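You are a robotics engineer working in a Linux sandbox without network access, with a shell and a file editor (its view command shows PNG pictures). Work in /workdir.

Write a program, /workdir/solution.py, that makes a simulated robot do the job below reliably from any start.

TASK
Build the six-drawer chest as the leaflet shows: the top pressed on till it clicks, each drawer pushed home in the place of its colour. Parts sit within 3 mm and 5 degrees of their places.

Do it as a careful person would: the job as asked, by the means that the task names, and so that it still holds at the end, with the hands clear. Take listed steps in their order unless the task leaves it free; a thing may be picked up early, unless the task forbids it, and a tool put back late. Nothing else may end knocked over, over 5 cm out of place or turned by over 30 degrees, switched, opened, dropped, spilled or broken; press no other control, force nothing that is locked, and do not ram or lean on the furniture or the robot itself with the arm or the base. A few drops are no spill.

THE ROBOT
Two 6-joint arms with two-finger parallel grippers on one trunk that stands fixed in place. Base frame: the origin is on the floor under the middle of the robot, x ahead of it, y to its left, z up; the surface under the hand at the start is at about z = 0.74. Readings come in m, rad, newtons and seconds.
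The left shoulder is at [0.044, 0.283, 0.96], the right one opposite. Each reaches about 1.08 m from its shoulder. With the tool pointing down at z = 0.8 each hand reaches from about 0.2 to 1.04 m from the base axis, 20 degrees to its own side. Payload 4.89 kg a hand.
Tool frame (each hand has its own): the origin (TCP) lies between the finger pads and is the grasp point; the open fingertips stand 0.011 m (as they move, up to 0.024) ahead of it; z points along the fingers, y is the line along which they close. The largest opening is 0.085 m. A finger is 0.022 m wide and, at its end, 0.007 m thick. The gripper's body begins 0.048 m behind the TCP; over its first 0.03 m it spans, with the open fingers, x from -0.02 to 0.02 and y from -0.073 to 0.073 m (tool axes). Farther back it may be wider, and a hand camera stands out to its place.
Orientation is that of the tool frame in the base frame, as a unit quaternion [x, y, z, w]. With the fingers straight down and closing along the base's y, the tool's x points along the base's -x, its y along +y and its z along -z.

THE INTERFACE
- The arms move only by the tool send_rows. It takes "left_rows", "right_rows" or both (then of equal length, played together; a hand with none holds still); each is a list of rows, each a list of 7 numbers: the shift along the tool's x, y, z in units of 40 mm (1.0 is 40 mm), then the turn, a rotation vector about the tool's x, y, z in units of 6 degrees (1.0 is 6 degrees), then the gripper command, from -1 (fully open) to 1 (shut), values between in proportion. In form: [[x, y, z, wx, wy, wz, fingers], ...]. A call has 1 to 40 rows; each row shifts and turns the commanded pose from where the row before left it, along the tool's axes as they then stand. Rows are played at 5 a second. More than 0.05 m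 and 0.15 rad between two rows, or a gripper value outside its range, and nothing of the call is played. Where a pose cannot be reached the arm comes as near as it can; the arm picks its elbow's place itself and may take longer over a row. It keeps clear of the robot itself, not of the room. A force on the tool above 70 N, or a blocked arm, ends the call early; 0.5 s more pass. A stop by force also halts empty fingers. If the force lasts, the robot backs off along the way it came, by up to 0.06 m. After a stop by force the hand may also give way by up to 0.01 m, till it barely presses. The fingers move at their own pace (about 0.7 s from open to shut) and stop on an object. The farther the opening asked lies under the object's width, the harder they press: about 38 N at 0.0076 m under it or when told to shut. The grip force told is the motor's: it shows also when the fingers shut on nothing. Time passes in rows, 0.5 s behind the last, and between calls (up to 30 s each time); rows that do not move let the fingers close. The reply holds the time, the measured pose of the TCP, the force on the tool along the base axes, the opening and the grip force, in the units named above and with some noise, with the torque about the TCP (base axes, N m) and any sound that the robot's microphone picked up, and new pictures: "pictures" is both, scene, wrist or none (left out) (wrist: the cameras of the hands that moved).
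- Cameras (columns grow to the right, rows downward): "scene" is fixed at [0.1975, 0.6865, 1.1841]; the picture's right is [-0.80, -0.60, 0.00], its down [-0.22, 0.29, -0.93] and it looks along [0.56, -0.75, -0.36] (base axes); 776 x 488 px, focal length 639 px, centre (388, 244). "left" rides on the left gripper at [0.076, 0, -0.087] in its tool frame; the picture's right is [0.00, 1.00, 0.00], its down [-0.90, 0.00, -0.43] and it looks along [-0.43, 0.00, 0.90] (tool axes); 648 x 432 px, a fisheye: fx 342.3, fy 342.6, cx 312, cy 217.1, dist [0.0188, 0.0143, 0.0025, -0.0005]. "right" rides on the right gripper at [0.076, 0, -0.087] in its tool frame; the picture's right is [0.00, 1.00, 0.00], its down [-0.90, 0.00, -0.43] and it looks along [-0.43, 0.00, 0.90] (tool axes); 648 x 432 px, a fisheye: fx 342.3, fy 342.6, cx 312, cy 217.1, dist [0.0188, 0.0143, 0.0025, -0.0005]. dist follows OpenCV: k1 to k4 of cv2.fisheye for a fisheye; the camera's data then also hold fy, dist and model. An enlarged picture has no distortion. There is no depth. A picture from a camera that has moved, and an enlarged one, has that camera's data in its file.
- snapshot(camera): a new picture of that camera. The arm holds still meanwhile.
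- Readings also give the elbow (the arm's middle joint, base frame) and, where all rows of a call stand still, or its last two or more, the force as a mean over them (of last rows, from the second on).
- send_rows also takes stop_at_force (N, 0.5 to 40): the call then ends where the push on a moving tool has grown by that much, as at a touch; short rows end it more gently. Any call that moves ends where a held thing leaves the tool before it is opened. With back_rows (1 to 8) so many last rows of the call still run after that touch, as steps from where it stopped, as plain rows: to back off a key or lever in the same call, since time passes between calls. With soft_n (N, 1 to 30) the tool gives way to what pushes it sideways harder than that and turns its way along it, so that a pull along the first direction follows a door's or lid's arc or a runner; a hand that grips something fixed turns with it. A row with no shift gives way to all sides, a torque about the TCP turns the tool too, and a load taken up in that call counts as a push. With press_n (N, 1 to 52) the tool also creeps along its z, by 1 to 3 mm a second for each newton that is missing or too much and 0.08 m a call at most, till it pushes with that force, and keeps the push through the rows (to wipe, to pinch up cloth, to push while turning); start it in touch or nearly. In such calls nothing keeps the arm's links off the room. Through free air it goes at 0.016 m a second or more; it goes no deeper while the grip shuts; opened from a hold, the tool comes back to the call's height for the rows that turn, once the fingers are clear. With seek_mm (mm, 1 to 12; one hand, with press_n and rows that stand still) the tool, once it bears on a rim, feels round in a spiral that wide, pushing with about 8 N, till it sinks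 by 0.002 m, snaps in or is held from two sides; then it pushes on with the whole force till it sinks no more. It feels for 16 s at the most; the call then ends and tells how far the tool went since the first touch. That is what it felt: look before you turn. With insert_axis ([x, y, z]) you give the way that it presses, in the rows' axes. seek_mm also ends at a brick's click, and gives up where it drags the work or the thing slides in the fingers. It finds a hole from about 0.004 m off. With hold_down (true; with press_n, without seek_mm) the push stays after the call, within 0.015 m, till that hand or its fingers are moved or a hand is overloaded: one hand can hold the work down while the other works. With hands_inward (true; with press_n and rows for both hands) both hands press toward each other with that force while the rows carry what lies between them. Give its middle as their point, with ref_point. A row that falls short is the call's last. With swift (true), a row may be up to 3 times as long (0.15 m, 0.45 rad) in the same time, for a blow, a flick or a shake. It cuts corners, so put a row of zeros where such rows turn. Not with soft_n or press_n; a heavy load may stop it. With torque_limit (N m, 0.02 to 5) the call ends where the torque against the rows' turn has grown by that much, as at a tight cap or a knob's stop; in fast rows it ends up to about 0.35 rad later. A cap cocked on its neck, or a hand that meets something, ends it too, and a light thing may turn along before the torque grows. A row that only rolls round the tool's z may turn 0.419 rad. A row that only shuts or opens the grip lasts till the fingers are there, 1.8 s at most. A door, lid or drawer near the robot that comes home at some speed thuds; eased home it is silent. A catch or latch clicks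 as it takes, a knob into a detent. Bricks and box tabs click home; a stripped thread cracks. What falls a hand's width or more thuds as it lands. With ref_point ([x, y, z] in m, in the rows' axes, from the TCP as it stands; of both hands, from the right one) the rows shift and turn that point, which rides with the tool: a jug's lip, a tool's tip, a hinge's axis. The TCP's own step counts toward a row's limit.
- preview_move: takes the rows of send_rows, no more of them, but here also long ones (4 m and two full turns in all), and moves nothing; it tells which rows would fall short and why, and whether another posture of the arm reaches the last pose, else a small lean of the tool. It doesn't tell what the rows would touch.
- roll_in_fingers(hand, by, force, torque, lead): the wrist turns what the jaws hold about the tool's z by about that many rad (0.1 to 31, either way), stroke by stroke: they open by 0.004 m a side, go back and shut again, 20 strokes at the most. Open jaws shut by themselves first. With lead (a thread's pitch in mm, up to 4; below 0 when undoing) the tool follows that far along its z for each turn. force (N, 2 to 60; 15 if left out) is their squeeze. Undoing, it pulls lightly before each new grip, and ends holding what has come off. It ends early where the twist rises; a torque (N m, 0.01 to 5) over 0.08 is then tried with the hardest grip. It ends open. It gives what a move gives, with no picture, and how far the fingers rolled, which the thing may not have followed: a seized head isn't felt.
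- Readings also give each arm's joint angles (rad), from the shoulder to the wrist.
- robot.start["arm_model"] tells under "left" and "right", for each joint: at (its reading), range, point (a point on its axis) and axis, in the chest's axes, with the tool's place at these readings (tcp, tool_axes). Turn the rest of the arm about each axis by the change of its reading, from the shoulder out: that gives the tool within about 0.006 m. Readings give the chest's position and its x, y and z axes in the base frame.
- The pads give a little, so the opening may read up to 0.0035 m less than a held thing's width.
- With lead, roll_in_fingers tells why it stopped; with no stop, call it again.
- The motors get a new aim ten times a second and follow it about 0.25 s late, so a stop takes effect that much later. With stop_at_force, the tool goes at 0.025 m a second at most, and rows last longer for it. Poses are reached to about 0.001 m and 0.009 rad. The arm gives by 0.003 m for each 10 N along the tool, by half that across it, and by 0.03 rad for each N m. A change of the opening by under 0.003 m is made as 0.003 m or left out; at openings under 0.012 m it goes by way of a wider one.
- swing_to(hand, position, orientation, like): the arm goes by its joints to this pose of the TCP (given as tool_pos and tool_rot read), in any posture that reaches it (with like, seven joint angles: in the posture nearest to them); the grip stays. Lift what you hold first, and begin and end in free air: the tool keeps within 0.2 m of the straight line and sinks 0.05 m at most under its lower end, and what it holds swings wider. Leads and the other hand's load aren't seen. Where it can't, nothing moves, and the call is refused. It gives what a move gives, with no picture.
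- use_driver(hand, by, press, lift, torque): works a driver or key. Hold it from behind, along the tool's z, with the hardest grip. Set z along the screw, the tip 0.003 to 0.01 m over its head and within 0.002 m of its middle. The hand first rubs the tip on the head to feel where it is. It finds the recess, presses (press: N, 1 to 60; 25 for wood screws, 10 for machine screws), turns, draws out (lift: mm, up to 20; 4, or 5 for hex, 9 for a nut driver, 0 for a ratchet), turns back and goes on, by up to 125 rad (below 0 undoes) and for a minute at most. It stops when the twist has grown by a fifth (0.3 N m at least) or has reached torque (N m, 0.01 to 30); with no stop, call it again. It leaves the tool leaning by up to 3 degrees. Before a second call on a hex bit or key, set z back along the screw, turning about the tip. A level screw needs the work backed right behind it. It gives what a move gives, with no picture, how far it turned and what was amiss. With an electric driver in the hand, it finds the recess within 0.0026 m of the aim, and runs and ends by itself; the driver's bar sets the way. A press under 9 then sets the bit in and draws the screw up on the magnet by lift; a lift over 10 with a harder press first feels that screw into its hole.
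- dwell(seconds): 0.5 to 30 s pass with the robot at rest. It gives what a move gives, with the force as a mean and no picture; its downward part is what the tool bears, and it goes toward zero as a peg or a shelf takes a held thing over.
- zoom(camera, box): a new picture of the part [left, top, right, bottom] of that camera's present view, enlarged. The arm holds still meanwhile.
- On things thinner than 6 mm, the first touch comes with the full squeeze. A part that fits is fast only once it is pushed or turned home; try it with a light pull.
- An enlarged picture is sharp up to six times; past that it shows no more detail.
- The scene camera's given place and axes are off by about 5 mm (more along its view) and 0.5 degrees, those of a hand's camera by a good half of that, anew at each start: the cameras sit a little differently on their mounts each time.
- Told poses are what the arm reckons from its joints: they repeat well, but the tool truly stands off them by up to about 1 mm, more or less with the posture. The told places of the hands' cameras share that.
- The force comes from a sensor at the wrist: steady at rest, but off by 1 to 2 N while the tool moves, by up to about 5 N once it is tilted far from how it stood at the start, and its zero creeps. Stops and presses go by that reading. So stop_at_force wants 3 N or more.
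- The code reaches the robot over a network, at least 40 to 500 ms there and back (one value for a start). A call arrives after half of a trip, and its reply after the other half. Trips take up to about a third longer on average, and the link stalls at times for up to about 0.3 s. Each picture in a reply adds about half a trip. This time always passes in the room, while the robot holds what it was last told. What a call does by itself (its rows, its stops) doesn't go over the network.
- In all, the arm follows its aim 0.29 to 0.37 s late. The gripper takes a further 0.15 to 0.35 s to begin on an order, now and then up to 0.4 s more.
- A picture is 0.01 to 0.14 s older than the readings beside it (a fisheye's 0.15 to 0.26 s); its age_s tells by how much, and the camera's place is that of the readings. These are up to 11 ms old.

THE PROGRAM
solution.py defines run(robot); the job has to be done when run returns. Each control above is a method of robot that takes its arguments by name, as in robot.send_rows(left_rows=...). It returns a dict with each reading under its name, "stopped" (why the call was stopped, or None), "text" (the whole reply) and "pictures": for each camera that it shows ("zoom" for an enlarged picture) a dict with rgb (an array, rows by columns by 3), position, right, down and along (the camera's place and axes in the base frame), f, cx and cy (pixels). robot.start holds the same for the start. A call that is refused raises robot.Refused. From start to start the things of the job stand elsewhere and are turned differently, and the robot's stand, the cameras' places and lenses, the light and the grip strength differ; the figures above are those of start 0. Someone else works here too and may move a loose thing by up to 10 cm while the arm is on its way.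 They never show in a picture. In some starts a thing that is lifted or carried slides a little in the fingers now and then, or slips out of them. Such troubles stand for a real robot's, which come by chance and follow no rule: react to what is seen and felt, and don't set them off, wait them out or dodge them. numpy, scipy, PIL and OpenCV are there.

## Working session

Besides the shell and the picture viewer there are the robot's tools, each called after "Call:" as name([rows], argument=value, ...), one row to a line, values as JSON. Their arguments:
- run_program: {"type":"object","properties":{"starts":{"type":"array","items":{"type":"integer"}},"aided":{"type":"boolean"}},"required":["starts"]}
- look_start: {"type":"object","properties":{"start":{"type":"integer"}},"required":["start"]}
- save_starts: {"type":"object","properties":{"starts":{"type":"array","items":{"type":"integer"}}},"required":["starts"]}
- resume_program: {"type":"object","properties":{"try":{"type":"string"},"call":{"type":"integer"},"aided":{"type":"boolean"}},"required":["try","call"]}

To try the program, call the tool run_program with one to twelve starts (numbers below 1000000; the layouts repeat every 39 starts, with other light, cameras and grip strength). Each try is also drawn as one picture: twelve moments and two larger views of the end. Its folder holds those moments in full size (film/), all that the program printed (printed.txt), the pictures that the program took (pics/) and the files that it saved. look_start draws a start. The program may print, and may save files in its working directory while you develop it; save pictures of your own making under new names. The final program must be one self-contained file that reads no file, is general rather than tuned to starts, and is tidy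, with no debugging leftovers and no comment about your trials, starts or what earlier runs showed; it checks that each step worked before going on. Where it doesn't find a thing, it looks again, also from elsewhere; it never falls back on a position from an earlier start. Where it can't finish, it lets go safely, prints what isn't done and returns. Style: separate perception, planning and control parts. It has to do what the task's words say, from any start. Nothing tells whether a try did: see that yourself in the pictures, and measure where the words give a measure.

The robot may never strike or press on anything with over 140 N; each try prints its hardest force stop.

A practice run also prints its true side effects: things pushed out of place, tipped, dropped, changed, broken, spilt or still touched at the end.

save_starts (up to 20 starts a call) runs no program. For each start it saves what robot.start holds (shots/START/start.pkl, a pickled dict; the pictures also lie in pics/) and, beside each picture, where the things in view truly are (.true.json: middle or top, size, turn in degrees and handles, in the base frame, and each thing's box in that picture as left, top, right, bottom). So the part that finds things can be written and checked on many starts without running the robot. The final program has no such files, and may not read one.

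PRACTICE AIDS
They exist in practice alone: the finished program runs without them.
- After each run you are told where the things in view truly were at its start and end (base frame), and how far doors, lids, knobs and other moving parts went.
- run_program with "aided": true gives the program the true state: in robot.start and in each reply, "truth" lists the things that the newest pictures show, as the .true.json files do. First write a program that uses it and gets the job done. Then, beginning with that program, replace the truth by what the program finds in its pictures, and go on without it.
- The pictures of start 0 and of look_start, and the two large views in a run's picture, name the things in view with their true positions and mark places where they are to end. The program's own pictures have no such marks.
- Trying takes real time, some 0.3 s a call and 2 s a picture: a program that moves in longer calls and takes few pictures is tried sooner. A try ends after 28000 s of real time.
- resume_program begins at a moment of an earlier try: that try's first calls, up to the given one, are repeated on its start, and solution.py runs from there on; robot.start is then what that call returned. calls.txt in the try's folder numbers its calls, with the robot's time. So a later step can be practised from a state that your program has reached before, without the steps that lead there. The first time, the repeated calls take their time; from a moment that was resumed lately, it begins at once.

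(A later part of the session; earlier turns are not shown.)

```bash
cd /workdir && cat src/p6_handle.py
```

```text
class Handler:
    """Takes parts up, measures them in the fingers, passes them from hand to hand and puts them down.

    A hold is a pair of an arm and a grip.
    """

    def __init__(self, cell):
        self.cell, self.scene = cell, cell.scene
        self.tried = set()          # grips that have had their turn on a fallen part

    def room(self, arm, tool, opening, part):
        """How clear the arm would be of the scene, but for the part, and of the other arm at its home."""
        boxes, other = arm.boxes(tool, opening), self.cell.other(arm)
        return min(boxes.clearance(self.scene.obstacles(part)), boxes.clearance(self.scene.walls) - 14,
                   boxes.clearance(other.boxes(self.cell.home(other))) - 35)

    def ease_at(self, arm, part, tools, opening):
        """How easily the arm can work on the part at the tool poses; negative if it cannot."""
        ease = min(6, *(arm.reach.spare(tool) / 8 for tool in tools))
        for tool in tools:
            if ease > 0:
                ease = min(ease, self.room(arm, tool, opening, part) - 1)
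        return ease

    def ease(self, arm, part, grip, places):
        """How easily the arm can take the part by this grip and bring it to the places."""
        ease = self.ease_at(arm, part, [part.pose @ tool for tool in grip.approach(0, 18, 36, HOVER)], grip.opening)
        if ease > 0 and self.room(arm, part.pose @ grip.tool, grip.width, part) < 0:
            return -1.0
        return min(ease, self.ease_at(arm, part, [place @ grip.tool for place in places], grip.width + 10)) if ease > 0 else ease

    def easiest(self, parts, grips, places):
        """The arm, part and grip that suit best, or None; of equals, the nearest part and the arm on its side."""
        def merit(arm, part, grip):
            distance = np.linalg.norm(offset(self.scene.frame.pose, part.pose)[0])
            liking = 1 + 0.02 * (arm is self.cell.nearer_arm(part.centre)) - distance / 5000
            return liking * grip.merit * self.ease(arm, part, grip, [lifted[part], *places])

        lifted = {part: self.scene.lifted_free(part) for part in parts}
        ways = list(itertools.product(self.cell.arms.values(), parts, grips))
        merits = [merit(*way) for way in ways]
        debug_print("  eases", np.round(merits, 1).tolist() if len(merits) < 20 else max(merits))  # DBG
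        return ways[np.argmax(merits)] if ways and max(merits) > 0 else None

    def goals(self, part, grips, places):
        """The holds that can bring the part to the places; each maps to its grip and the half turn that it allows for."""
        return {(arm, grip.turned(symmetry)): (grip, symmetry)
                for symmetry, grip, arm in itertools.product(part.shape.symmetries, grips, self.cell.arms.values())
                if self.ease_at(arm, part, [place @ grip.tool for place in places], grip.width + 10) > 0}

    def meeting(self, part, *holds):
        """A pose of the part over the board, as low as may be, where two holds can have it at once; else None."""
        def clear(place):
            tools = [[place @ tool for tool in grip.approach(0, HOVER)] for _, grip in holds]
            if any(arm.reach.spare(tool) < 15 for (arm, _), pair in zip(holds, tools) for tool in pair):
                return False
            links = [Boxes.joined(map(arm.reach.boxes, pair)) for (arm, _), pair in zip(holds, tools)]
            hands = [grip.swept.at(place) for _, grip in holds]
            return (Boxes.joined([*links, *hands, part.shape.hull.at(place)]).clearance(self.scene.obstacles(part), 25) > 20
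                    and all(links[i].clearance(Boxes.joined([links[1 - i], hands[1 - i]]), 35) > 30 for i in (0, 1)))

        (left, left_grip), (right, right_grip) = sorted(holds, key=lambda hold: -hold[0].side)
        if left is right or left_grip.swept.clearance(right_grip.swept, 15) < 12:
            return None
        x = self.scene.frame.pose[0, 3] - 160
        places = (shift(x, 0, self.scene.board_height + height) @ rotation @ pose(-part.shape.centre)
                  for rotation in meeting_turns(left_grip, right_grip) for height in (130, 180, 230))
        return next(filter(clear, places), None)

    def relay(self, part, firsts, goals):
        """The shortest chain of holds that passes the part from one of the firsts to one of the goals; else None."""
        chains = [[goal] for goal in goals]
        for _ in range(3):
            for first, chain in itertools.product(firsts, chains):
                if self.meeting(part, first, chain[0]) is not None:
                    return [first, *chain]
            longer = ([(self.cell.other(chain[0][0]), grip), *chain] for grip in all_grips(part.shape)[::5] for chain in chains[:6])
            chains = list(itertools.islice((chain for chain in longer if self.meeting(part, *chain[:2]) is not None), 40))
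        return None

    def take(self, parts, grips, places):
        """Takes up one of the parts by one of the grips, such that it can be brought to the places; gives the arm or None."""
        way = self.easiest(parts, grips, places)
        if way:
            self.pick(*way)
        return way and way[0]

    def take_and_pass(self, parts, grips, places):
        """The same, where a part has to be taken some other way first and passed from hand to hand."""
        for least_ease, part in itertools.product((2, 0), parts):
            goals, lifted = self.goals(part, grips, places), self.scene.lifted_free(part)
            firsts = ((arm, grip) for grip in all_grips(part.shape) for arm in self.cell.arms.values()
                      if grip not in self.tried and self.ease(arm, part, grip, [lifted]) > least_ease)
            chain = goals and self.relay(part, list(itertools.islice(firsts, 40)), goals)
            if chain:
                debug_print("  chain", [(arm.hand, describe(grip.tool), grip.width) for arm, grip in chain])  # DBG
                arm, grip = chain[0]
                if not self.scene.rests_level(part):
                    self.tried.add(grip)
                self.pick(arm, part, grip)
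                return self.pass_on(arm, goals)
        return None

    def move_drawer(self, drawers, places):
        """Puts one of the drawers at the first of the places that a hand can bring it to; gives it, or None."""
        across, by_wall = drawer_grips()
        for take, grips in ((self.take, across), (self.take, by_wall), (self.take_and_pass, across[::5])):
            by_relay = take == self.take_and_pass
            able = drawers if by_relay else [drawer for drawer in drawers if self.easiest([drawer], grips, [])]
            for place in places[:3 if by_relay else None] if able else ():
                arm = take(able, grips, [place, shift(z=HOVER) @ place])
                if arm:
                    drawer = arm.held
                    self.put_down(arm, place)
                    return drawer
        return None

    def still_there(self, arm, part):
        """Looks at a resting part once more; tells whether it is where it was thought to be."""
        view, others = self.cell.look(arm, part.hull.corners()), self.scene.without(part)
        seen = Body(part.shape, part.pose)
        rating = fit_resting(seen, [view], others, least=0.1)
        debug_print("  still there", part.name, round(rating, 2), describe(inverse(part.pose) @ seen.pose))  # DBG
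        debug_draw("there " + part.name, [view], [seen], others)  # DBG
        if rating >= FOUND:
            if len(part.shape.marks):
                right_way_round(seen, [view], others)
            part.pose = seen.pose
        return rating >= FOUND

    def close_in(self, arm, part, grip):
        """From a little way off, goes in and grips the part."""
        outside, goal = (part.pose @ tool for tool in grip.approach(HOVER, 0))
        arm.move(outside)
        met = arm.feel(goal, force=6, step=5)
        if met and np.linalg.norm(offset(arm.tool, goal)[0]) < 3:
            met = arm.feel(pose(1.5 * unit(outside[:3, 3] - goal[:3, 3])) @ arm.aim, force=6, step=1)
        if met or not arm.grasp(part, grip):
            arm.move(outside, step=15)
            raise Trouble(f"the {arm.hand} hand {'met something on its way to' if met else 'did not close on'} the {part.name}")

    def pick(self, arm, part, grip):
        """Grips a part and lifts it; one that has fallen is drawn out by feel."""
        cell, planned, level = self.cell, part.pose, self.scene.rests_level(part)
        cell.park(cell.other(arm))
        arm.set_opening(grip.opening)
        cell.travel(arm, part.pose @ grip.approach(HOVER)[0])
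        if level and not (self.still_there(arm, part) and np.linalg.norm(offset(planned, part.pose)[0]) < 10):
            raise Trouble(f"the {part.name} is no longer where it was")
        lift = self.scene.lifted_free(part) @ inverse(part.pose)
        self.close_in(arm, part, grip)
        if level:
            arm.move(lift @ arm.aim, step=12)
        elif arm.feel(lift @ arm.aim, force=10, step=5):
            self.release(arm)
            raise Trouble(f"the {part.name} is caught where it lies")
        if not self.measure(arm, part.hull.corners()) and arm.opening < 0.5:
            arm.let_go(grip.opening)
            part.pose = arm.taken_from
            raise Trouble(f"the {part.name} did not come up with the fingers")

    def release(self, arm, opening=None, away=None):
        """Lets go and backs off, by default just as the hand closed in."""
        away = HOVER * arm.held.pose[:3, :3] @ arm.grip.outward if away is None else away
        arm.let_go(opening or arm.grip.opening)
        arm.move(pose(away) @ arm.aim, step=15)

    def pass_on(self, arm, goals):
        """Passes the held part from hand to hand till one of the goals has it; gives that arm."""
        part = arm.held
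        for _ in range(4):
            arm = self.hand_over(arm, goals)
            if (arm, arm.grip) in goals:
                arm.grip, symmetry = goals[arm, arm.grip]
                part.pose = part.pose @ symmetry
                arm.hold(part)
                return arm
        raise Trouble(f"the {part.name} does not come into a grip that suits")

    def hand_over(self, giver, goals):
        """Holds the part out, measures it there, and lets the other hand take it on its way to the goals; gives that arm."""
        def hold_out():
            chain = self.relay(part, [(giver, giver.present_grip())], goals)
            if not chain:
                raise Trouble(f"the other hand cannot take the {part.name} as it sits in the fingers")
            debug_print("  hold out", [(arm.hand, describe(grip.tool), grip.width) for arm, grip in chain], describe(self.meeting(part, *chain[:2])))  # DBG
            cell.travel(giver, giver.tool_for(self.meeting(part, *chain[:2])))
            return chain[1][1]

        cell, part, taker = self.cell, giver.held, self.cell.other(giver)
        taker.set_opening(hold_out().opening)
        cell.go_to_view(taker, part.centre, 300, *facing_view(part, giver.boxes(), giver.side))
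        self.gauge(giver, part.hull.corners(), taker)
        grip = hold_out()
        taker.set_opening(grip.opening)
        cell.travel(taker, part.pose @ grip.approach(HOVER)[0])
        self.close_in(taker, part, grip)
        taker.taken_from = giver.taken_from
        self.release(giver)
        cell.park(giver)
        return taker

    def lower(self, arm, place):
        """Brings the held part from above to a place near the board, feeling for what may have come to lie there."""
        above = arm.tool_for(shift(z=max(self.scene.board_height + 48 - place[2, 3], 0)) @ place)
        self.cell.travel(arm, above)
        if arm.feel(arm.tool_for(place), force=5, step=5):
            arm.move(above, step=15)
            raise Trouble(f"the {arm.held.name} met something on its way down")

    def put_down(self, arm, place):
        """Sets the held part on a place where it rests level."""
        part = arm.held
        self.lower(arm, shift(z=RACK_HEIGHT + 6) @ place)
        self.measure(arm, part.hull.corners())
        arm.settle(shift(z=RACK_HEIGHT + 4) @ place, part.shape.inner[[0, -1]], (1, 0.5, 1.5))
        arm.feel(shift(z=place[2, 3] - 1 - part.pose[2, 3]) @ arm.aim, force=4, step=3)
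        self.release(arm)
        part.pose = shift(*part.pose[:2, 3], place[2, 3]) @ turn(z=heading(part.pose))

    def lay_down(self, arm):
        """Sets the held part on a free spot of the board, as flat as the hand can bring it there."""
        part = arm.held
        for place in self.scene.laying_places(part, arm.in_hand):
            tools = [arm.tool_for(shift(z=z) @ place) for z in (0, HOVER)]
            if self.ease_at(arm, part, tools, arm.grip.opening) > 0:
                self.cell.travel(arm, tools[1])
                arm.feel(shift(z=-2) @ tools[0], force=4, step=3)
                return self.release(arm)
        raise Trouble(f"there is no room to lay the {part.name} down")

    def put_back(self, arm):
        """Returns the held part to a resting place, by way of the other hand if need be."""
        part = arm.held
        ways_down = [[place, shift(z=HOVER) @ place] for place in self.scene.resting_places(part, arm.taken_from)]
        for places in ways_down:
            if self.ease_at(arm, part, [*map(arm.tool_for, places)], arm.grip.opening) > -0.5:
                return self.put_down(arm, places[0])
        for places in ways_down:
            goals = self.goals(part, FETCHING_GRIPS[part.shape], places)
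            if goals:
                return self.put_down(self.pass_on(arm, goals), places[0])
        raise Trouble(f"there is no place to put the {part.name} back")

    def gauge(self, arm, points, helper=None, places=()):
        """Measures the held part, and checks that, as it sits in the fingers, it can be brought to the places."""
        part = arm.held
        if not self.measure(arm, points, helper):
            raise Trouble(f"the {part.name} is not seen where the fingers should have it")
        for tool in map(arm.tool_for, places):
            if arm.reach.spare(tool) < -Reach.SLACK / 2 or self.room(arm, tool, arm.opening, part) < 0:
                raise Trouble(f"the {part.name} sits askew in the fingers")

    def measure(self, arm, points, helper=None):
        """Measures the held part against the chest, in pictures of the given points; tells whether it was seen."""
        part, scene, chest = arm.held, self.scene, self.scene.chest()
        views = [self.cell.look(each, points) for each in (arm, helper) if each]
        seen = Body(part.shape, part.pose)
        rating = fit_held(seen, arm.tool, arm.grip.outward, chest, views, scene.loose(part))
        debug_print("  gauge", part.name, round(rating, 2), "moved", describe(inverse(part.pose) @ seen.pose), "frame", describe(chest.pose))  # DBG
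        debug_print("        part in frame", describe(inverse(chest.pose) @ seen.pose))  # DBG
        debug_draw("gauge " + part.name, views, [seen, chest], scene.loose(part))  # DBG
        if rating >= FOUND:
            scene.move_frame(chest.pose)
            part.pose = seen.pose
            arm.hold(part)
        return rating >= FOUND
```

```bash
cd /workdir && cat src/p7_build.py; cat dev/lg.sh
```

```text
class Builder:
    """Carries out the steps of the leaflet."""

    ATTEMPTS = 6

    def __init__(self, robot):
        self.cell = Cell(robot)
        self.scene, self.survey, self.handler = self.cell.scene, Survey(self.cell), Handler(self.cell)
        self.done = {}              # for each finished step's title, the arm and the part
        self.clicks_before_top = 0

    def at(self, relative):
        return self.scene.frame.pose @ relative

    def carry_out(self, step):
        """Builds one part in, or checks one that was built in before.

        After trouble it frees the hands, looks at all parts afresh and tries again.
        """
        arm, part = self.done.pop(step.title, (None, None))
        for attempt in range(self.ATTEMPTS):
            try:
                if attempt:
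                    self.stand_down()
                if part is None or part.seat is None:
                    if attempt:
                        checkpoint(self.cell, "stood down")  # DBG
                        self.survey.find_parts()
                        checkpoint(self.cell, "surveyed again")  # DBG
                    arm, part = self.set_in(step)
                self.bring_home(arm, part, step)
                self.done[step.title] = arm, part
                return
            except Trouble as trouble:
                print(f"{step.title}: {trouble}")
                debug_print("TROUBLE", trouble)  # DBG
                if STOP_AT_TROUBLE: raise  # DBG
        raise Trouble(f"{step.title} did not go in")

    def set_in(self, step):
        """Fetches a part and leaves it in or on its place; gives the arm and the part."""
        insert = {TOP: self.insert_top, SHELF: self.feed_in, DRAWER: self.feed_in}.get(step.shape, self.insert_plate)
        arm = self.fetch(step)
        part = arm.held
        checkpoint(self.cell, "fetched")  # DBG
        try:
            insert(arm, step)
        except Lost as lost:
            if np.linalg.norm(offset(self.at(step.seat), lost.last_pose)[0]) > 125:
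                raise
            print(f"{step.title}: {lost} at its place")
            part.pose = lost.last_pose
            self.handler.release(arm, away=70 * step.outward)
        return arm, part

    def stand_down(self):
        """Puts down what a hand holds, and brings both hands away from the work."""
        arms = self.cell.arms.values()
        for arm in arms:
            if arm.held:
                try:
                    self.handler.put_back(arm)
                except Trouble as trouble:
                    print(f"On putting a part back: {trouble}")
        for arm in arms:
            if arm.held:
                self.handler.lay_down(arm)
        for arm in arms:
            self.cell.park(arm)

    def withdraw(self):
        """Ends with empty hands, clear of the work; a hand that cannot put its part down lets go where it is."""
        for attempt in range(3):
            try:
                for arm in self.cell.arms.values():
                    if arm.held and attempt == 2:
                        self.handler.release(arm)
                return self.stand_down()
            except Trouble as trouble:
                print(f"On withdrawing: {trouble}")

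    def fetch(self, step):
        """Takes up a part for the step, one that has fallen first, so that it can be carried in; gives the arm.

        A drawer that no hand can take the right way round is first put down in front of the chest.
        """
        scene, handler = self.scene, self.handler
        parts = [part for part in scene.loose() if step.suits(part)]
        if not parts:
            raise Trouble("the part for it is not to be seen")
        if step.shape in (SHELF, DRAWER):
            parts = self.clear_lane(step) or parts
        grips, places = BUILDING_GRIPS[step.shape], [self.at(step.seat) @ place for place in way_in(step)]
        for level in (False, True):
            group = [part for part in parts if scene.rests_level(part) == level]
            arm = handler.take(group, grips, places)
            if not arm and group and step.shape is DRAWER:
                drawer = handler.move_drawer(group, scene.free_places([*map(self.at, TURNING_PLACES)], group))
                arm = drawer and handler.take([drawer], grips, places)
            arm = arm or handler.take_and_pass(group, grips, places)
            if arm:
                return arm
        raise Trouble("no hand can take the part where it lies and bring it to its place")

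    def clear_lane(self, step):
        """Moves aside the drawers that lie in front of the step's opening, but for one that is to go in there."""
        space = lane(step).at(self.scene.frame.pose)
        blocking = [part for part in self.scene.loose() if part.shape is DRAWER and part.hull.clearance(space) < 0]
        wanted = [part for part in blocking if step.suits(part)][:1]
        for drawer in blocking:
            if drawer not in wanted:
                places = self.scene.free_places([*map(self.at, SPARE_PLACES)], [drawer], space)
                if not self.handler.move_drawer([drawer], places):
                    raise Trouble(f"no hand can move the {drawer.name} out of the way")
        return wanted

    def insert_plate(self, arm, step):
        part, handler, seat = arm.held, self.handler, step.seat
        self.thread(arm, seat, [self.at(seat) @ place for place in way_in(step)])
        # The fingers cannot follow the back sheet quite to the floor; it slides down the last bit by itself.
        lowest = -1.5 if step.shape is UPRIGHT else next(
            (z for z in range(40) if handler.room(arm, arm.tool_for(self.at(seat) @ shift(z=z)), 14, part) > 1.5), 40)
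        met = arm.feel(arm.tool_for(self.at(seat) @ shift(z=lowest)), force=8, step=5)
        debug_print("  down", lowest, met, describe(inverse(self.at(seat)) @ part.pose), arm.force)  # DBG
        handler.release(arm, arm.grip.width + 12, (0, 0, 40))

    def thread(self, arm, seat, places):
        """Threads the held plate into its two grooves, one corner after the other."""
        part, helper = arm.held, self.cell.other(arm)
        half = part.shape.solid.halves[:, 0].max()
        corners = np.array([(-half, 0, 0), (half, 0, 0)])
        hand_end = np.sign(arm.grip.tool[0, 3] - 1)
        tilt = np.degrees(1.75 / half)

        def entering(along, aside, height, tilt):
            """The plate over the grooves, with the corner under the hand lower than the other."""
            return (self.at(seat) @ shift(-hand_end * along, aside, POST_TOP - FLOOR + height)
                    @ about((hand_end * half, 0, 0), turn(y=hand_end * tilt)))

        self.cell.travel(arm, arm.tool_for(entering(0, 0, 18, tilt)))
        across = -helper.side * (80 if part.shape is UPRIGHT else 40)
        self.cell.go_to_view(helper, entering(0, 0, 30, 0)[:3, 3], 300, across, 40)
        region = transform(entering(0, 0, 0, 0), grid((-half - 15, half + 15), (-15, 15), (-30, 125)))
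        self.handler.gauge(arm, region, helper, places)
        for aside in (0, 0, 0.4, -0.4, 0.8, -0.8):
            arm.move(arm.tool_for(entering(0.7, aside, 4, tilt)), step=10)
            self.handler.gauge(arm, region, helper, places)
            arm.settle(entering(0.7, aside, 3, tilt), corners, (0.4, 0.25, 0.6))
            stages = ((0.7, -4.5, tilt), (-0.7, -4.5, tilt), (-0.3, -7, 0), (0, -20, 0))
            met = arm.feel(*(arm.tool_for(entering(along, aside, height, lean)) for along, height, lean in stages), force=3.5, step=1)
            debug_print("  threaded", not met, transform(inverse(entering(0, 0, 0, 0)) @ part.pose, corners).round(2).tolist(), arm.force)  # DBG
            if not met:
                return
            arm.move(shift(z=entering(0, 0, 8, 0)[2, 3] - part.pose[2, 3]) @ arm.aim, step=4)
            self.handler.gauge(arm, region, helper, places)
        raise Trouble(f"the {part.name} does not go into its grooves")

    def insert_top(self, arm, step):
        """Lowers the top onto its two pins."""
        part, helper = arm.held, self.cell.other(arm)
        holes = grid((-57.3,), (-65.8, 65.8), (0,))
        region = transform(self.at(step.seat), grid((-65, 65), (-85, 85), (-50, 25)))
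        self.cell.travel(arm, arm.tool_for(self.at(step.seat) @ shift(z=24)))
        self.cell.go_to_view(helper, self.at(step.seat)[:3, 3], 300, -80 * helper.side, 40)
        self.clicks_before_top = self.cell.clicks
        for x, y in ((0, 0), (0, 0), (0.6, 0), (-0.6, 0), (0, 0.6), (0, -0.6)):
            self.handler.gauge(arm, region, helper, [self.at(step.seat)])
            arm.settle(self.at(step.seat) @ shift(x, y, 11), holes, (0.5, 0.5, 1))
            arm.feel(arm.tool_for(self.at(step.seat) @ shift(x, y, -2)), force=5, step=1)
            debug_print("  down", describe(inverse(self.at(step.seat)) @ part.pose), arm.force)  # DBG
            self.handler.gauge(arm, region, helper)
            if np.abs(transform(inverse(self.at(step.seat)) @ part.pose, holes) - holes).max() < 3:
                return self.handler.release(arm, away=(0, 0, 40))
            arm.move(shift(z=15) @ arm.aim, step=5)
        raise Trouble("the top does not go onto its pins")

    def feed_in(self, arm, step):
        """Feeds a shelf or a drawer into its opening, as far as the fingers can follow."""
        part = arm.held
        start, ready, *inward = feeding_path(step)
        region = transform(self.at(step.seat), grid((-110, 0), (-60, 60), (-12, 75)))
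        self.handler.lower(arm, self.at(step.seat) @ start)
        for aside, higher in ((0, 0), (0, 0), (0, 1), (0, -1), (0.8, 0), (-0.8, 0)):
            self.handler.gauge(arm, region, places=[self.at(step.seat) @ place for place in way_in(step)])
            opening = self.at(step.seat) @ shift(0, aside, higher)
            arm.settle(opening @ ready, grid((0, 112), (0,), (0,)), (1, 0.5, 0.7))
            met = arm.feel(*(arm.tool_for(opening @ place) for place in inward), force=4, step=3)
            debug_print("  slid", met, describe(inverse(self.at(step.seat)) @ part.pose), arm.force)  # DBG
            if not met:
                arm.feel(shift(z=0.3 - inward[-1][2, 3] - higher) @ arm.aim, force=3, step=2)
                return self.handler.release(arm, away=(-70, 0, 10))
            arm.move(shift(x=(opening @ start)[0, 3] - part.pose[0, 3]) @ arm.aim, step=5)
        raise Trouble(f"the {part.name} does not go into its opening")

    def standing_out(self, arm, part, step):
        """Looks how far a part stands out of its seat; zero where it is home."""
        scene, seat = self.scene, self.at(step.seat)
        expected = float(np.clip(offset(seat, part.pose)[0] @ step.outward, 0, 70))
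        distances = [0 if part.shape is BACK else expected, *range(0, 72, 8)]
        outer_end = part.shape.outer_edges(step.outward, 45)[:, :3]
        region = np.vstack([transform(seat @ pose(out * step.outward), outer_end) for out in (-25, expected + 25)])
        self.cell.park(self.cell.other(arm))
        for yaw, pitch in ((-20 * arm.side, 20), (0, 35), (20 * arm.side, 20), (-45 * arm.side, 35)):
            self.cell.go_to_view(arm, region.mean(0), 260, yaw, pitch)
            chest, seen = scene.chest(part), Body(part.shape, seat)
            views = [self.cell.look(arm, region)]
            there = fit_inserted(seen, step.seat, step.outward, distances, chest, views, scene.loose(part))
            distance, angle = offset(chest.pose @ step.seat, seen.pose)
            out = distance @ step.outward
            debug_print("  seat", part.name, float(there), describe(inverse(chest.pose @ step.seat) @ seen.pose), "frame", describe(chest.pose))  # DBG
            debug_draw("seat " + part.name, views, [seen, chest], scene.loose(part))  # DBG
            if there and np.linalg.norm(distance - out * step.outward) < 2.8 and np.linalg.norm(angle) < 4:
                out *= out > step.tolerance
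                part.seat = step.seat @ pose(out * step.outward)
                scene.move_frame(chest.pose)
                return out
        part.seat = None
        raise Trouble(f"the {part.name} is not seen in its place")

    def top_clicked(self):
        return self.cell.clicks > self.clicks_before_top

    def bring_home(self, arm, part, step):
        """Pushes a part till it is seen to sit in its place, and the top till it clicks as well."""
        for attempt in range(4):
            out = self.standing_out(arm, part, step)
            if not out and (part.shape is not TOP or self.top_clicked()):
                return
            self.push(arm, part, step, out, attempt)
        raise Trouble(f"the {part.name} does not go home")

    def push(self, arm, part, step, out, attempt):
        """Pushes a part home with the shut fingers, harder at each attempt."""
        def tool(distance):
            return self.at(step.seat) @ pose(distance * step.outward) @ touch

        touch = max(pushing_poses(part.shape), key=lambda each: round(min(
            self.handler.ease_at(arm, part, [self.at(step.seat) @ pose(distance * step.outward) @ each
                                             for distance in (0, out + 20)], 0), 2), 1))
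        arm.set_opening(0)
        self.cell.travel(arm, tool(out + 20))
        arm.feel(tool(3), force=5 + 3 * attempt, step=4)
        met = arm.feel(tool(-0.7), force=4 + 3 * attempt, step=1)
        debug_print("  pushed", met, (inverse(self.at(step.seat)) @ arm.tool @ inverse(touch))[:3, 3].round(1), arm.force)  # DBG
        if part.shape is TOP and not self.top_clicked():
            arm.press((0, 0, -15 - 4 * attempt), force=40)
        part.pose = self.at(step.seat)
        arm.move(tool(55), step=15)
        arm.set_opening(68)


def run(robot):
    robot = debug_robot(robot)  # DBG
    builder = Builder(robot)
    steps = []
    if STATE: builder.survey.run = lambda: restore(builder, STATE)  # DBG
    try:
        builder.survey.run()
        checkpoint(builder.cell, "surveyed")  # DBG
        steps = leaflet_steps(builder.scene.colours)
        # Work on one drawer may shift another, so they are all gone over a second time.
        for step in steps + [step for step in steps if step.shape is DRAWER]:
            if step.title in builder.done and len(builder.done) < 15: continue  # DBG
            debug_print("STEP", step.title, step.colour)  # DBG
            builder.carry_out(step)
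            checkpoint(builder.cell, "placed")  # DBG
    except Trouble as trouble:
        print(f"Stopping: {trouble}")
        if STOP_AT_TROUBLE: raise  # DBG
    builder.withdraw()
    left_over = [step.title for step in steps if step.title not in builder.done] if steps else ["the whole chest"]
    print(f"Not done: {', '.join(left_over)}" if left_over else "The chest is built.")
# lg.sh RUN [from-pattern]: the log without the calls
grep -v "^\[ *[0-9]*\]     #\|CHECKPOINT\|eases\|candidate\|part in frame\|leaflet cluster\|settled\|marks\|^\[ *[0-9]*\] found\|fits \[[0-9.]*\]" /workdir/runs/$1/log.txt | sed 's/ frame (.*//; s/^\[ *[0-9]*\] //' | cut -c1-150
```

Call:
run_program(starts=[41,42,43,48,50,54,56,57,58])

```text
start 41: the program ran to its end; ended at 1162 s after 530 calls; force stops 0; side effects: none; picture: runs/025_start41/film.png
truly, at the start (base frame, m): ribbed upright middle [0.9, 0.14, 0.811], turned -90.0 degrees; ribbed upright middle [0.9, 0.202, 0.811], turned -90.0 degrees; ribbed upright middle [0.9, 0.264, 0.811], turned -90.0 degrees; back sheet middle [0.88, 0.341, 0.811], turned 0.0 degrees; chest shelf middle [0.722, 0.102, 0.763], turned -90.0 degrees; chest shelf middle [0.722, 0.188, 0.763], turned -90.0 degrees; chest shelf middle [0.722, 0.274, 0.763], turned -90.0 degrees; chest shelf middle [0.722, 0.36, 0.763], turned -90.0 degrees; small yellow drawer middle [0.899, -0.262, 0.77], turned -90.0 degrees; small blue drawer middle [0.729, -0.17, 0.77], turned -90.0 degrees; small blue drawer middle [0.908, -0.417, 0.77], turned -81.0 degrees; small red drawer middle [0.899, -0.17, 0.77], turned -90.0 degrees; small red drawer middle [0.687, -0.414, 0.77], turned -76.0 degrees; small yellow drawer middle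 [0.729, -0.262, 0.77], turned -90.0 degrees; chest top middle [0.711, -0.02, 0.77], turned -90.0 degrees
truly, at the end (base frame, m): ribbed upright middle [0.866, -0.086, 0.821], turned -90.0 degrees; ribbed upright middle [0.866, -0.02, 0.821], turned -90.0 degrees; ribbed upright middle [0.866, 0.046, 0.821], turned -90.0 degrees; back sheet middle [0.922, -0.02, 0.821], turned -90.0 degrees; chest shelf middle [0.864, 0.012, 0.799], turned -90.0 degrees; chest shelf middle [0.864, -0.053, 0.799], turned -90.0 degrees; chest shelf middle [0.864, 0.013, 0.84], turned -90.0 degrees; chest shelf middle [0.864, -0.053, 0.84], turned -90.0 degrees; small yellow drawer middle [0.853, 0.013, 0.78], turned -90.0 degrees; small blue drawer middle [0.852, -0.052, 0.78], turned -90.0 degrees; small blue drawer middle [0.853, 0.014, 0.821], turned -90.0 degrees; small red drawer middle [0.852, -0.053, 0.821], turned -90.0 degrees; small red drawer middle [0.853, 0.013, 0.862], turned -90.0 degrees; small yellow drawer middle [0.852, -0.053, 0.862], turned -90.0 degrees; chest top middle [0.867, -0.02, 0.9], turned -90.0 degrees
The chest is built.

start 42: the program ran to its end; ended at 1609 s after 756 calls; force stops 0; side effects: none; picture: runs/025_start42/film.png
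truly, at the start (base frame, m): ribbed upright middle [0.9, 0.14, 0.811], turned -90.0 degrees; ribbed upright middle [0.9, 0.202, 0.811], turned -90.0 degrees; ribbed upright middle [0.9, 0.264, 0.811], turned -90.0 degrees; back sheet middle [0.88, 0.341, 0.811], turned 0.0 degrees; chest shelf middle [0.722, 0.102, 0.763], turned -90.0 degrees; chest shelf middle [0.722, 0.188, 0.763], turned -90.0 degrees; chest shelf middle [0.722, 0.274, 0.763], turned -90.0 degrees; chest shelf middle [0.722, 0.36, 0.763], turned -90.0 degrees; small yellow drawer middle [0.899, -0.262, 0.77], turned -90.0 degrees; small blue drawer middle [0.729, -0.17, 0.77], turned -90.0 degrees; small blue drawer middle [0.921, -0.379, 0.77], turned -147.0 degrees; small red drawer middle [0.899, -0.17, 0.77], turned -90.0 degrees; small red drawer middle [0.699, -0.376, 0.77], turned 174.0 degrees; small yellow drawer middle [0.697, -0.257, 0.77], turned -90.0 degrees; chest top middle [0.711, -0.02, 0.77], turned -90.0 degrees; chest kit board middle [0.805, -0.02, 0.758], turned -90.0 degrees
truly, at the end (base frame, m): ribbed upright middle [0.866, -0.086, 0.821], turned -90.0 degrees; ribbed upright middle [0.866, -0.021, 0.821], turned -90.0 degrees; ribbed upright middle [0.866, 0.045, 0.821], turned 90.0 degrees; back sheet middle [0.923, -0.021, 0.821], turned -90.0 degrees; chest shelf middle [0.864, 0.011, 0.799], turned -90.0 degrees; chest shelf middle [0.863, -0.054, 0.799], turned -90.0 degrees; chest shelf middle [0.864, 0.011, 0.84], turned -90.0 degrees; chest shelf middle [0.864, -0.053, 0.84], turned -90.0 degrees; small yellow drawer middle [0.853, 0.012, 0.78], turned -90.0 degrees; small blue drawer middle [0.853, -0.054, 0.78], turned -90.0 degrees; small blue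 drawer middle [0.852, 0.013, 0.821], turned -90.0 degrees; small red drawer middle [0.853, 0.013, 0.862], turned -90.0 degrees; small red drawer middle [0.853, -0.054, 0.821], turned -90.0 degrees; small yellow drawer middle [0.853, -0.053, 0.862], turned -90.0 degrees; chest top middle [0.867, -0.021, 0.9], turned -90.0 degrees
the right upright: the upright slipped out of the left hand
the left upright: the upright slipped out of the left hand
the left upright: the left hand did not close on the upright
the left upright: the left hand did not close on the upright
the left upright: the left hand did not close on the upright
the left upright: the left hand did not close on the upright
the middle left drawer: the blue drawer is no longer where it was
the middle right drawer: the red drawer slipped out of the right hand
The chest is built.

start 43: the program ran to its end; ended at 1158 s after 586 calls; force stops 0; side effects: none; picture: runs/025_start43/film.png
truly, at the start (base frame, m): ribbed upright middle [0.9, 0.14, 0.811], turned -90.0 degrees; ribbed upright middle [0.9, 0.202, 0.811], turned -90.0 degrees; ribbed upright middle [0.9, 0.264, 0.811], turned -90.0 degrees; back sheet middle [0.88, 0.341, 0.811], turned 0.0 degrees; chest shelf middle [0.722, 0.102, 0.763], turned -90.0 degrees; chest shelf middle [0.722, 0.188, 0.763], turned -90.0 degrees; chest shelf middle [0.722, 0.274, 0.763], turned -90.0 degrees; chest shelf middle [0.722, 0.36, 0.763], turned -90.0 degrees; small yellow drawer middle [0.899, -0.262, 0.77], turned -90.0 degrees; small blue drawer middle [0.729, -0.17, 0.77], turned -90.0 degrees; small blue drawer middle [0.899, -0.354, 0.77], turned -90.0 degrees; small red drawer middle [0.899, -0.17, 0.77], turned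 -90.0 degrees; small red drawer middle [0.767, -0.387, 0.77], turned 2.0 degrees; small yellow drawer middle [0.664, -0.285, 0.77], turned -161.0 degrees; chest top middle [0.711, -0.02, 0.77], turned -90.0 degrees; chest kit board middle [0.805, -0.02, 0.758], turned -90.0 degrees
truly, at the end (base frame, m): ribbed upright middle [0.866, -0.086, 0.821], turned -90.0 degrees; ribbed upright middle [0.866, -0.02, 0.821], turned -90.0 degrees; ribbed upright middle [0.865, 0.046, 0.821], turned -90.0 degrees; back sheet middle [0.922, -0.02, 0.821], turned -90.0 degrees; chest shelf middle [0.864, 0.013, 0.799], turned -90.0 degrees; chest shelf middle [0.864, -0.052, 0.799], turned -90.0 degrees; chest shelf middle [0.864, 0.013, 0.84], turned -90.0 degrees; chest shelf middle [0.864, -0.054, 0.84], turned -90.0 degrees; small yellow drawer middle [0.852, 0.012, 0.78], turned -90.0 degrees; small blue drawer middle [0.852, -0.053, 0.78], turned -90.0 degrees; small blue drawer middle [0.852, 0.013, 0.821], turned -90.0 degrees; small red drawer middle [0.852, 0.012, 0.862], turned -90.0 degrees; small red drawer middle [0.852, -0.053, 0.821], turned -90.0 degrees; small yellow drawer middle [0.852, -0.053, 0.862], turned -90.0 degrees; chest top middle [0.867, -0.02, 0.9], turned -90.0 degrees
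the upper right shelf: the shelf slipped out of the left hand
the upper right shelf: no hand can take the part where it lies and bring it to its place
The chest is built.

start 48: the program ran to its end; ended at 1162 s after 507 calls; force stops 0; side effects: none; picture: runs/025_start48/film.png
truly, at the start (base frame, m): ribbed upright middle [0.9, 0.14, 0.811], turned -90.0 degrees; ribbed upright middle [0.9, 0.202, 0.811], turned -90.0 degrees; ribbed upright middle [0.9, 0.264, 0.811], turned -90.0 degrees; back sheet middle [0.88, 0.341, 0.811], turned 0.0 degrees; chest shelf middle [0.722, 0.102, 0.763], turned -90.0 degrees; chest shelf middle [0.722, 0.188, 0.763], turned -90.0 degrees; chest shelf middle [0.722, 0.274, 0.763], turned -90.0 degrees; chest shelf middle [0.722, 0.36, 0.763], turned -90.0 degrees; small yellow drawer middle [0.899, -0.262, 0.77], turned -90.0 degrees; small blue drawer middle [0.729, -0.17, 0.77], turned -90.0 degrees; small blue drawer middle [0.901, -0.423, 0.77], turned 56.0 degrees; small red drawer middle [0.899, -0.17, 0.77], turned -90.0 degrees; small red drawer middle [0.742, -0.429, 0.77], turned -120.0 degrees; small yellow drawer middle [0.729, -0.262, 0.77], turned -90.0 degrees; chest top middle [0.711, -0.02, 0.77], turned -90.0 degrees
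truly, at the end (base frame, m): ribbed upright middle [0.866, -0.086, 0.821], turned -90.0 degrees; ribbed upright middle [0.866, -0.02, 0.821], turned -90.0 degrees; ribbed upright middle [0.866, 0.045, 0.821], turned -90.0 degrees; back sheet middle [0.923, -0.021, 0.821], turned -90.0 degrees; chest shelf middle [0.864, 0.013, 0.799], turned -90.0 degrees; chest shelf middle [0.864, -0.054, 0.799], turned -90.0 degrees; chest shelf middle [0.864, 0.012, 0.84], turned -90.0 degrees; chest shelf middle [0.864, -0.054, 0.84], turned -90.0 degrees; small yellow drawer middle [0.852, 0.013, 0.78], turned -90.0 degrees; small blue drawer middle [0.852, -0.052, 0.78], turned -90.0 degrees; small blue drawer middle [0.853, 0.014, 0.821], turned -90.0 degrees; small red drawer middle [0.852, 0.013, 0.862], turned -90.0 degrees; small red drawer middle [0.853, -0.052, 0.821], turned -90.0 degrees; small yellow drawer middle [0.853, -0.053, 0.862], turned -90.0 degrees; chest top middle [0.867, -0.02, 0.9], turned -90.0 degrees
The chest is built.

start 50: the program ran to its end; ended at 2335 s after 1132 calls; force stops 0; side effects: none; picture: runs/025_start50/film.png
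truly, at the start (base frame, m): ribbed upright middle [0.85, 0.04, 0.811], turned -90.0 degrees; ribbed upright middle [0.85, 0.102, 0.811], turned -90.0 degrees; ribbed upright middle [0.85, 0.164, 0.811], turned -90.0 degrees; back sheet middle [0.83, 0.241, 0.811], turned 0.0 degrees; chest shelf middle [0.672, 0.002, 0.763], turned -90.0 degrees; chest shelf middle [0.672, 0.088, 0.763], turned -90.0 degrees; chest shelf middle [0.672, 0.174, 0.763], turned -90.0 degrees; chest shelf middle [0.672, 0.26, 0.763], turned -90.0 degrees; small yellow drawer middle [0.849, -0.362, 0.77], turned -90.0 degrees; small blue drawer middle [0.679, -0.27, 0.77], turned -90.0 degrees; small blue drawer middle [0.85, -0.515, 0.77], turned -123.0 degrees; small red drawer middle [0.86, -0.262, 0.77], turned 100.0 degrees; small red drawer middle [0.686, -0.491, 0.77], turned -60.0 degrees; small yellow drawer middle [0.655, -0.365, 0.77], turned -96.0 degrees; chest top middle [0.661, -0.12, 0.77], turned -90.0 degrees; chest frame middle [0.816, -0.12, 0.821], turned -90.0 degrees
truly, at the end (base frame, m): ribbed upright middle [0.816, -0.185, 0.821], turned -90.0 degrees; ribbed upright middle [0.816, -0.12, 0.821], turned -90.0 degrees; ribbed upright middle [0.816, -0.054, 0.821], turned -90.0 degrees; back sheet middle [0.873, -0.119, 0.821], turned -90.0 degrees; chest shelf middle [0.814, -0.087, 0.799], turned -90.0 degrees; chest shelf middle [0.814, -0.152, 0.804], turned 90.0 degrees; chest shelf middle [0.813, -0.153, 0.84], turned -90.0 degrees; chest shelf middle [0.813, -0.087, 0.84], turned -90.0 degrees; small yellow drawer middle [0.803, -0.087, 0.78], turned -90.0 degrees; small blue drawer middle [0.803, -0.152, 0.78], turned -90.0 degrees; small blue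 drawer middle [0.803, -0.087, 0.821], turned -90.0 degrees; small red drawer middle [0.86, -0.262, 0.77], turned 100.0 degrees; small red drawer middle [0.686, -0.493, 0.77], turned -60.0 degrees; small yellow drawer middle [0.655, -0.365, 0.77], turned -96.0 degrees; chest top middle [0.818, -0.12, 0.901], turned -90.0 degrees
the lower right shelf: the shelf is not seen in its place
the lower right shelf: the shelf sits askew in the fingers
the upper left shelf: the shelf is not seen in its place
Not seen: shelf
the upper right shelf: the part for it is not to be seen
the upper right shelf: the shelf is caught where it lies
the middle right drawer: the red drawer does not go into its opening
the middle right drawer: the red drawer does not go into its opening
the middle right drawer: the red drawer does not go into its opening
the middle right drawer: the red drawer does not go into its opening
the middle right drawer: the red drawer does not go into its opening
the middle right drawer: the red drawer does not go into its opening
Stopping: the middle right drawer did not go in
Not done: the middle right drawer, the top left drawer, the top right drawer

start 54: the program ran to its end; ended at 1247 s after 556 calls; force stops 0; side effects: none; picture: runs/025_start54/film.png
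truly, at the start (base frame, m): ribbed upright middle [0.9, 0.14, 0.811], turned -90.0 degrees; ribbed upright middle [0.9, 0.202, 0.811], turned -90.0 degrees; ribbed upright middle [0.9, 0.264, 0.811], turned -90.0 degrees; back sheet middle [0.88, 0.341, 0.811], turned 0.0 degrees; chest shelf middle [0.722, 0.102, 0.763], turned -90.0 degrees; chest shelf middle [0.722, 0.188, 0.763], turned -90.0 degrees; chest shelf middle [0.722, 0.274, 0.763], turned -90.0 degrees; chest shelf middle [0.722, 0.36, 0.763], turned -90.0 degrees; small yellow drawer middle [0.898, -0.263, 0.77], turned 84.0 degrees; small blue drawer middle [0.729, -0.17, 0.77], turned -90.0 degrees; small blue drawer middle [0.899, -0.354, 0.77], turned -90.0 degrees; small red drawer middle [0.899, -0.17, 0.77], turned -90.0 degrees; small red drawer middle [0.837, -0.444, 0.77], turned 74.0 degrees; small yellow drawer middle [0.729, -0.262, 0.77], turned -90.0 degrees; chest top middle [0.679, -0.037, 0.77], turned 84.0 degrees; chest kit board middle [0.805, -0.02, 0.758], turned -90.0 degrees
truly, at the end (base frame, m): ribbed upright middle [0.866, -0.086, 0.821], turned -90.0 degrees; ribbed upright middle [0.865, -0.021, 0.821], turned -90.0 degrees; ribbed upright middle [0.866, 0.046, 0.821], turned -90.0 degrees; back sheet middle [0.923, -0.02, 0.821], turned -90.0 degrees; chest shelf middle [0.864, 0.013, 0.799], turned -90.0 degrees; chest shelf middle [0.864, -0.053, 0.799], turned -90.0 degrees; chest shelf middle [0.864, 0.013, 0.84], turned -90.0 degrees; chest shelf middle [0.864, -0.053, 0.84], turned -90.0 degrees; small yellow drawer middle [0.853, -0.054, 0.862], turned -90.0 degrees; small blue drawer middle [0.853, -0.052, 0.78], turned -90.0 degrees; small blue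 drawer middle [0.853, 0.014, 0.821], turned -90.0 degrees; small red drawer middle [0.852, 0.014, 0.862], turned -90.0 degrees; small red drawer middle [0.852, -0.054, 0.821], turned -90.0 degrees; small yellow drawer middle [0.852, 0.014, 0.78], turned -90.0 degrees; chest top middle [0.867, -0.02, 0.9], turned -90.0 degrees
the middle left drawer: the blue drawer slipped out of the right hand
The chest is built.

start 56: the program ran to its end; ended at 1093 s after 551 calls; force stops 0; side effects: none; picture: runs/025_start56/film.png
truly, at the start (base frame, m): ribbed upright middle [0.85, 0.04, 0.811], turned -90.0 degrees; ribbed upright middle [0.85, 0.102, 0.811], turned -90.0 degrees; ribbed upright middle [0.85, 0.164, 0.811], turned -90.0 degrees; back sheet middle [0.83, 0.241, 0.811], turned 0.0 degrees; chest shelf middle [0.672, 0.002, 0.763], turned -90.0 degrees; chest shelf middle [0.672, 0.088, 0.763], turned -90.0 degrees; chest shelf middle [0.672, 0.174, 0.763], turned -90.0 degrees; chest shelf middle [0.672, 0.26, 0.763], turned -90.0 degrees; small yellow drawer middle [0.849, -0.362, 0.77], turned -90.0 degrees; small blue drawer middle [0.679, -0.27, 0.77], turned -90.0 degrees; small blue drawer middle [0.9, -0.489, 0.77], turned -179.0 degrees; small red drawer middle [0.849, -0.27, 0.77], turned -90.0 degrees; small red drawer middle [0.779, -0.555, 0.769], turned 107.0 degrees; small yellow drawer middle [0.64, -0.523, 0.77], turned 155.0 degrees; chest top middle [0.661, -0.12, 0.77], turned -90.0 degrees; chest frame middle [0.816, -0.12, 0.821], turned -90.0 degrees
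truly, at the end (base frame, m): ribbed upright middle [0.816, -0.186, 0.821], turned -90.0 degrees; ribbed upright middle [0.816, -0.12, 0.821], turned -90.0 degrees; ribbed upright middle [0.816, -0.055, 0.821], turned -90.0 degrees; back sheet middle [0.872, -0.12, 0.821], turned -90.0 degrees; chest shelf middle [0.813, -0.087, 0.799], turned -90.0 degrees; chest shelf middle [0.814, -0.153, 0.799], turned -90.0 degrees; chest shelf middle [0.814, -0.087, 0.84], turned -90.0 degrees; chest shelf middle [0.814, -0.152, 0.84], turned -90.0 degrees; small yellow drawer middle [0.802, -0.087, 0.78], turned -90.0 degrees; small blue drawer middle [0.802, -0.153, 0.78], turned -90.0 degrees; small blue drawer middle [0.802, -0.087, 0.821], turned -90.0 degrees; small red drawer middle [0.801, -0.087, 0.862], turned -90.0 degrees; small red drawer middle [0.802, -0.153, 0.821], turned -90.0 degrees; small yellow drawer middle [0.802, -0.154, 0.862], turned -90.0 degrees; chest top middle [0.817, -0.12, 0.9], turned -90.0 degrees
The chest is built.

start 57: the program ran to its end; ended at 1136 s after 554 calls; force stops 0; side effects: none; picture: runs/025_start57/film.png
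truly, at the start (base frame, m): ribbed upright middle [0.85, 0.04, 0.811], turned -90.0 degrees; ribbed upright middle [0.85, 0.102, 0.811], turned -90.0 degrees; ribbed upright middle [0.85, 0.164, 0.811], turned -90.0 degrees; back sheet middle [0.83, 0.241, 0.811], turned 0.0 degrees; chest shelf middle [0.672, 0.002, 0.763], turned -90.0 degrees; chest shelf middle [0.672, 0.088, 0.763], turned -90.0 degrees; chest shelf middle [0.672, 0.174, 0.763], turned -90.0 degrees; chest shelf middle [0.672, 0.26, 0.763], turned -90.0 degrees; small yellow drawer middle [0.85, -0.362, 0.77], turned -90.0 degrees; small blue drawer middle [0.629, -0.269, 0.77], turned -71.0 degrees; small blue drawer middle [0.874, -0.518, 0.77], turned -36.0 degrees; small red drawer middle [0.85, -0.27, 0.77], turned -90.0 degrees; small red drawer middle [0.73, -0.522, 0.77], turned 139.0 degrees; small yellow drawer middle [0.68, -0.362, 0.77], turned -90.0 degrees; chest top middle [0.661, -0.12, 0.77], turned -90.0 degrees; chest frame middle [0.817, -0.12, 0.821], turned -90.0 degrees
truly, at the end (base frame, m): ribbed upright middle [0.816, -0.186, 0.821], turned -90.0 degrees; ribbed upright middle [0.815, -0.12, 0.821], turned -90.0 degrees; ribbed upright middle [0.814, -0.054, 0.821], turned -90.0 degrees; back sheet middle [0.872, -0.12, 0.821], turned -90.0 degrees; chest shelf middle [0.813, -0.087, 0.799], turned -90.0 degrees; chest shelf middle [0.814, -0.152, 0.799], turned -90.0 degrees; chest shelf middle [0.813, -0.087, 0.84], turned -90.0 degrees; chest shelf middle [0.814, -0.153, 0.84], turned -90.0 degrees; small yellow drawer middle [0.801, -0.087, 0.78], turned -90.0 degrees; small blue drawer middle [0.802, -0.153, 0.78], turned -90.0 degrees; small blue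 drawer middle [0.802, -0.087, 0.821], turned -90.0 degrees; small red drawer middle [0.802, -0.087, 0.862], turned -90.0 degrees; small red drawer middle [0.802, -0.153, 0.821], turned -90.0 degrees; small yellow drawer middle [0.801, -0.153, 0.862], turned -90.0 degrees; chest top middle [0.817, -0.12, 0.9], turned -90.0 degrees
the lower left shelf: the shelf slipped out of the left hand
the lower right shelf: the shelf slipped out of the left hand
the upper left shelf: the shelf slipped out of the left hand
The chest is built.

start 58: the program ran to its end; ended at 1257 s after 592 calls; force stops 0; side effects: none; picture: runs/025_start58/film.png
truly, at the start (base frame, m): ribbed upright middle [0.85, 0.09, 0.811], turned -90.0 degrees; ribbed upright middle [0.85, 0.152, 0.811], turned -90.0 degrees; ribbed upright middle [0.85, 0.214, 0.811], turned -90.0 degrees; back sheet middle [0.83, 0.291, 0.811], turned 0.0 degrees; chest shelf middle [0.672, 0.052, 0.763], turned -90.0 degrees; chest shelf middle [0.672, 0.138, 0.763], turned -90.0 degrees; chest shelf middle [0.672, 0.224, 0.763], turned -90.0 degrees; chest shelf middle [0.672, 0.31, 0.763], turned -90.0 degrees; small yellow drawer middle [0.859, -0.308, 0.77], turned 86.0 degrees; small blue drawer middle [0.785, -0.495, 0.77], turned -90.0 degrees; small blue drawer middle [0.849, -0.404, 0.77], turned -90.0 degrees; small red drawer middle [0.849, -0.22, 0.77], turned -90.0 degrees; small red drawer middle [0.679, -0.369, 0.77], turned 79.0 degrees; small yellow drawer middle [0.7, -0.255, 0.77], turned -85.0 degrees; chest top middle [0.661, -0.07, 0.77], turned -90.0 degrees; chest frame middle [0.816, -0.07, 0.821], turned -90.0 degrees
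truly, at the end (base frame, m): ribbed upright middle [0.816, -0.136, 0.821], turned -90.0 degrees; ribbed upright middle [0.816, -0.071, 0.821], turned -90.0 degrees; ribbed upright middle [0.815, -0.004, 0.821], turned -90.0 degrees; back sheet middle [0.872, -0.07, 0.821], turned -90.0 degrees; chest shelf middle [0.814, -0.038, 0.799], turned -90.0 degrees; chest shelf middle [0.814, -0.103, 0.799], turned -90.0 degrees; chest shelf middle [0.814, -0.038, 0.84], turned -90.0 degrees; chest shelf middle [0.814, -0.103, 0.84], turned -90.0 degrees; small yellow drawer middle [0.802, -0.103, 0.862], turned -90.0 degrees; small blue drawer middle [0.802, -0.037, 0.821], turned -90.0 degrees; small blue drawer middle [0.802, -0.103, 0.78], turned -90.0 degrees; small red drawer middle [0.802, -0.037, 0.862], turned -90.0 degrees; small red drawer middle [0.802, -0.102, 0.821], turned -90.0 degrees; small yellow drawer middle [0.802, -0.037, 0.78], turned -90.0 degrees; chest top middle [0.817, -0.07, 0.9], turned -90.0 degrees
the bottom left drawer: the yellow drawer slipped out of the right hand
the top left drawer: the red drawer slipped out of the right hand
the top right drawer: the yellow drawer is no longer where it was
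The chest is built.
```

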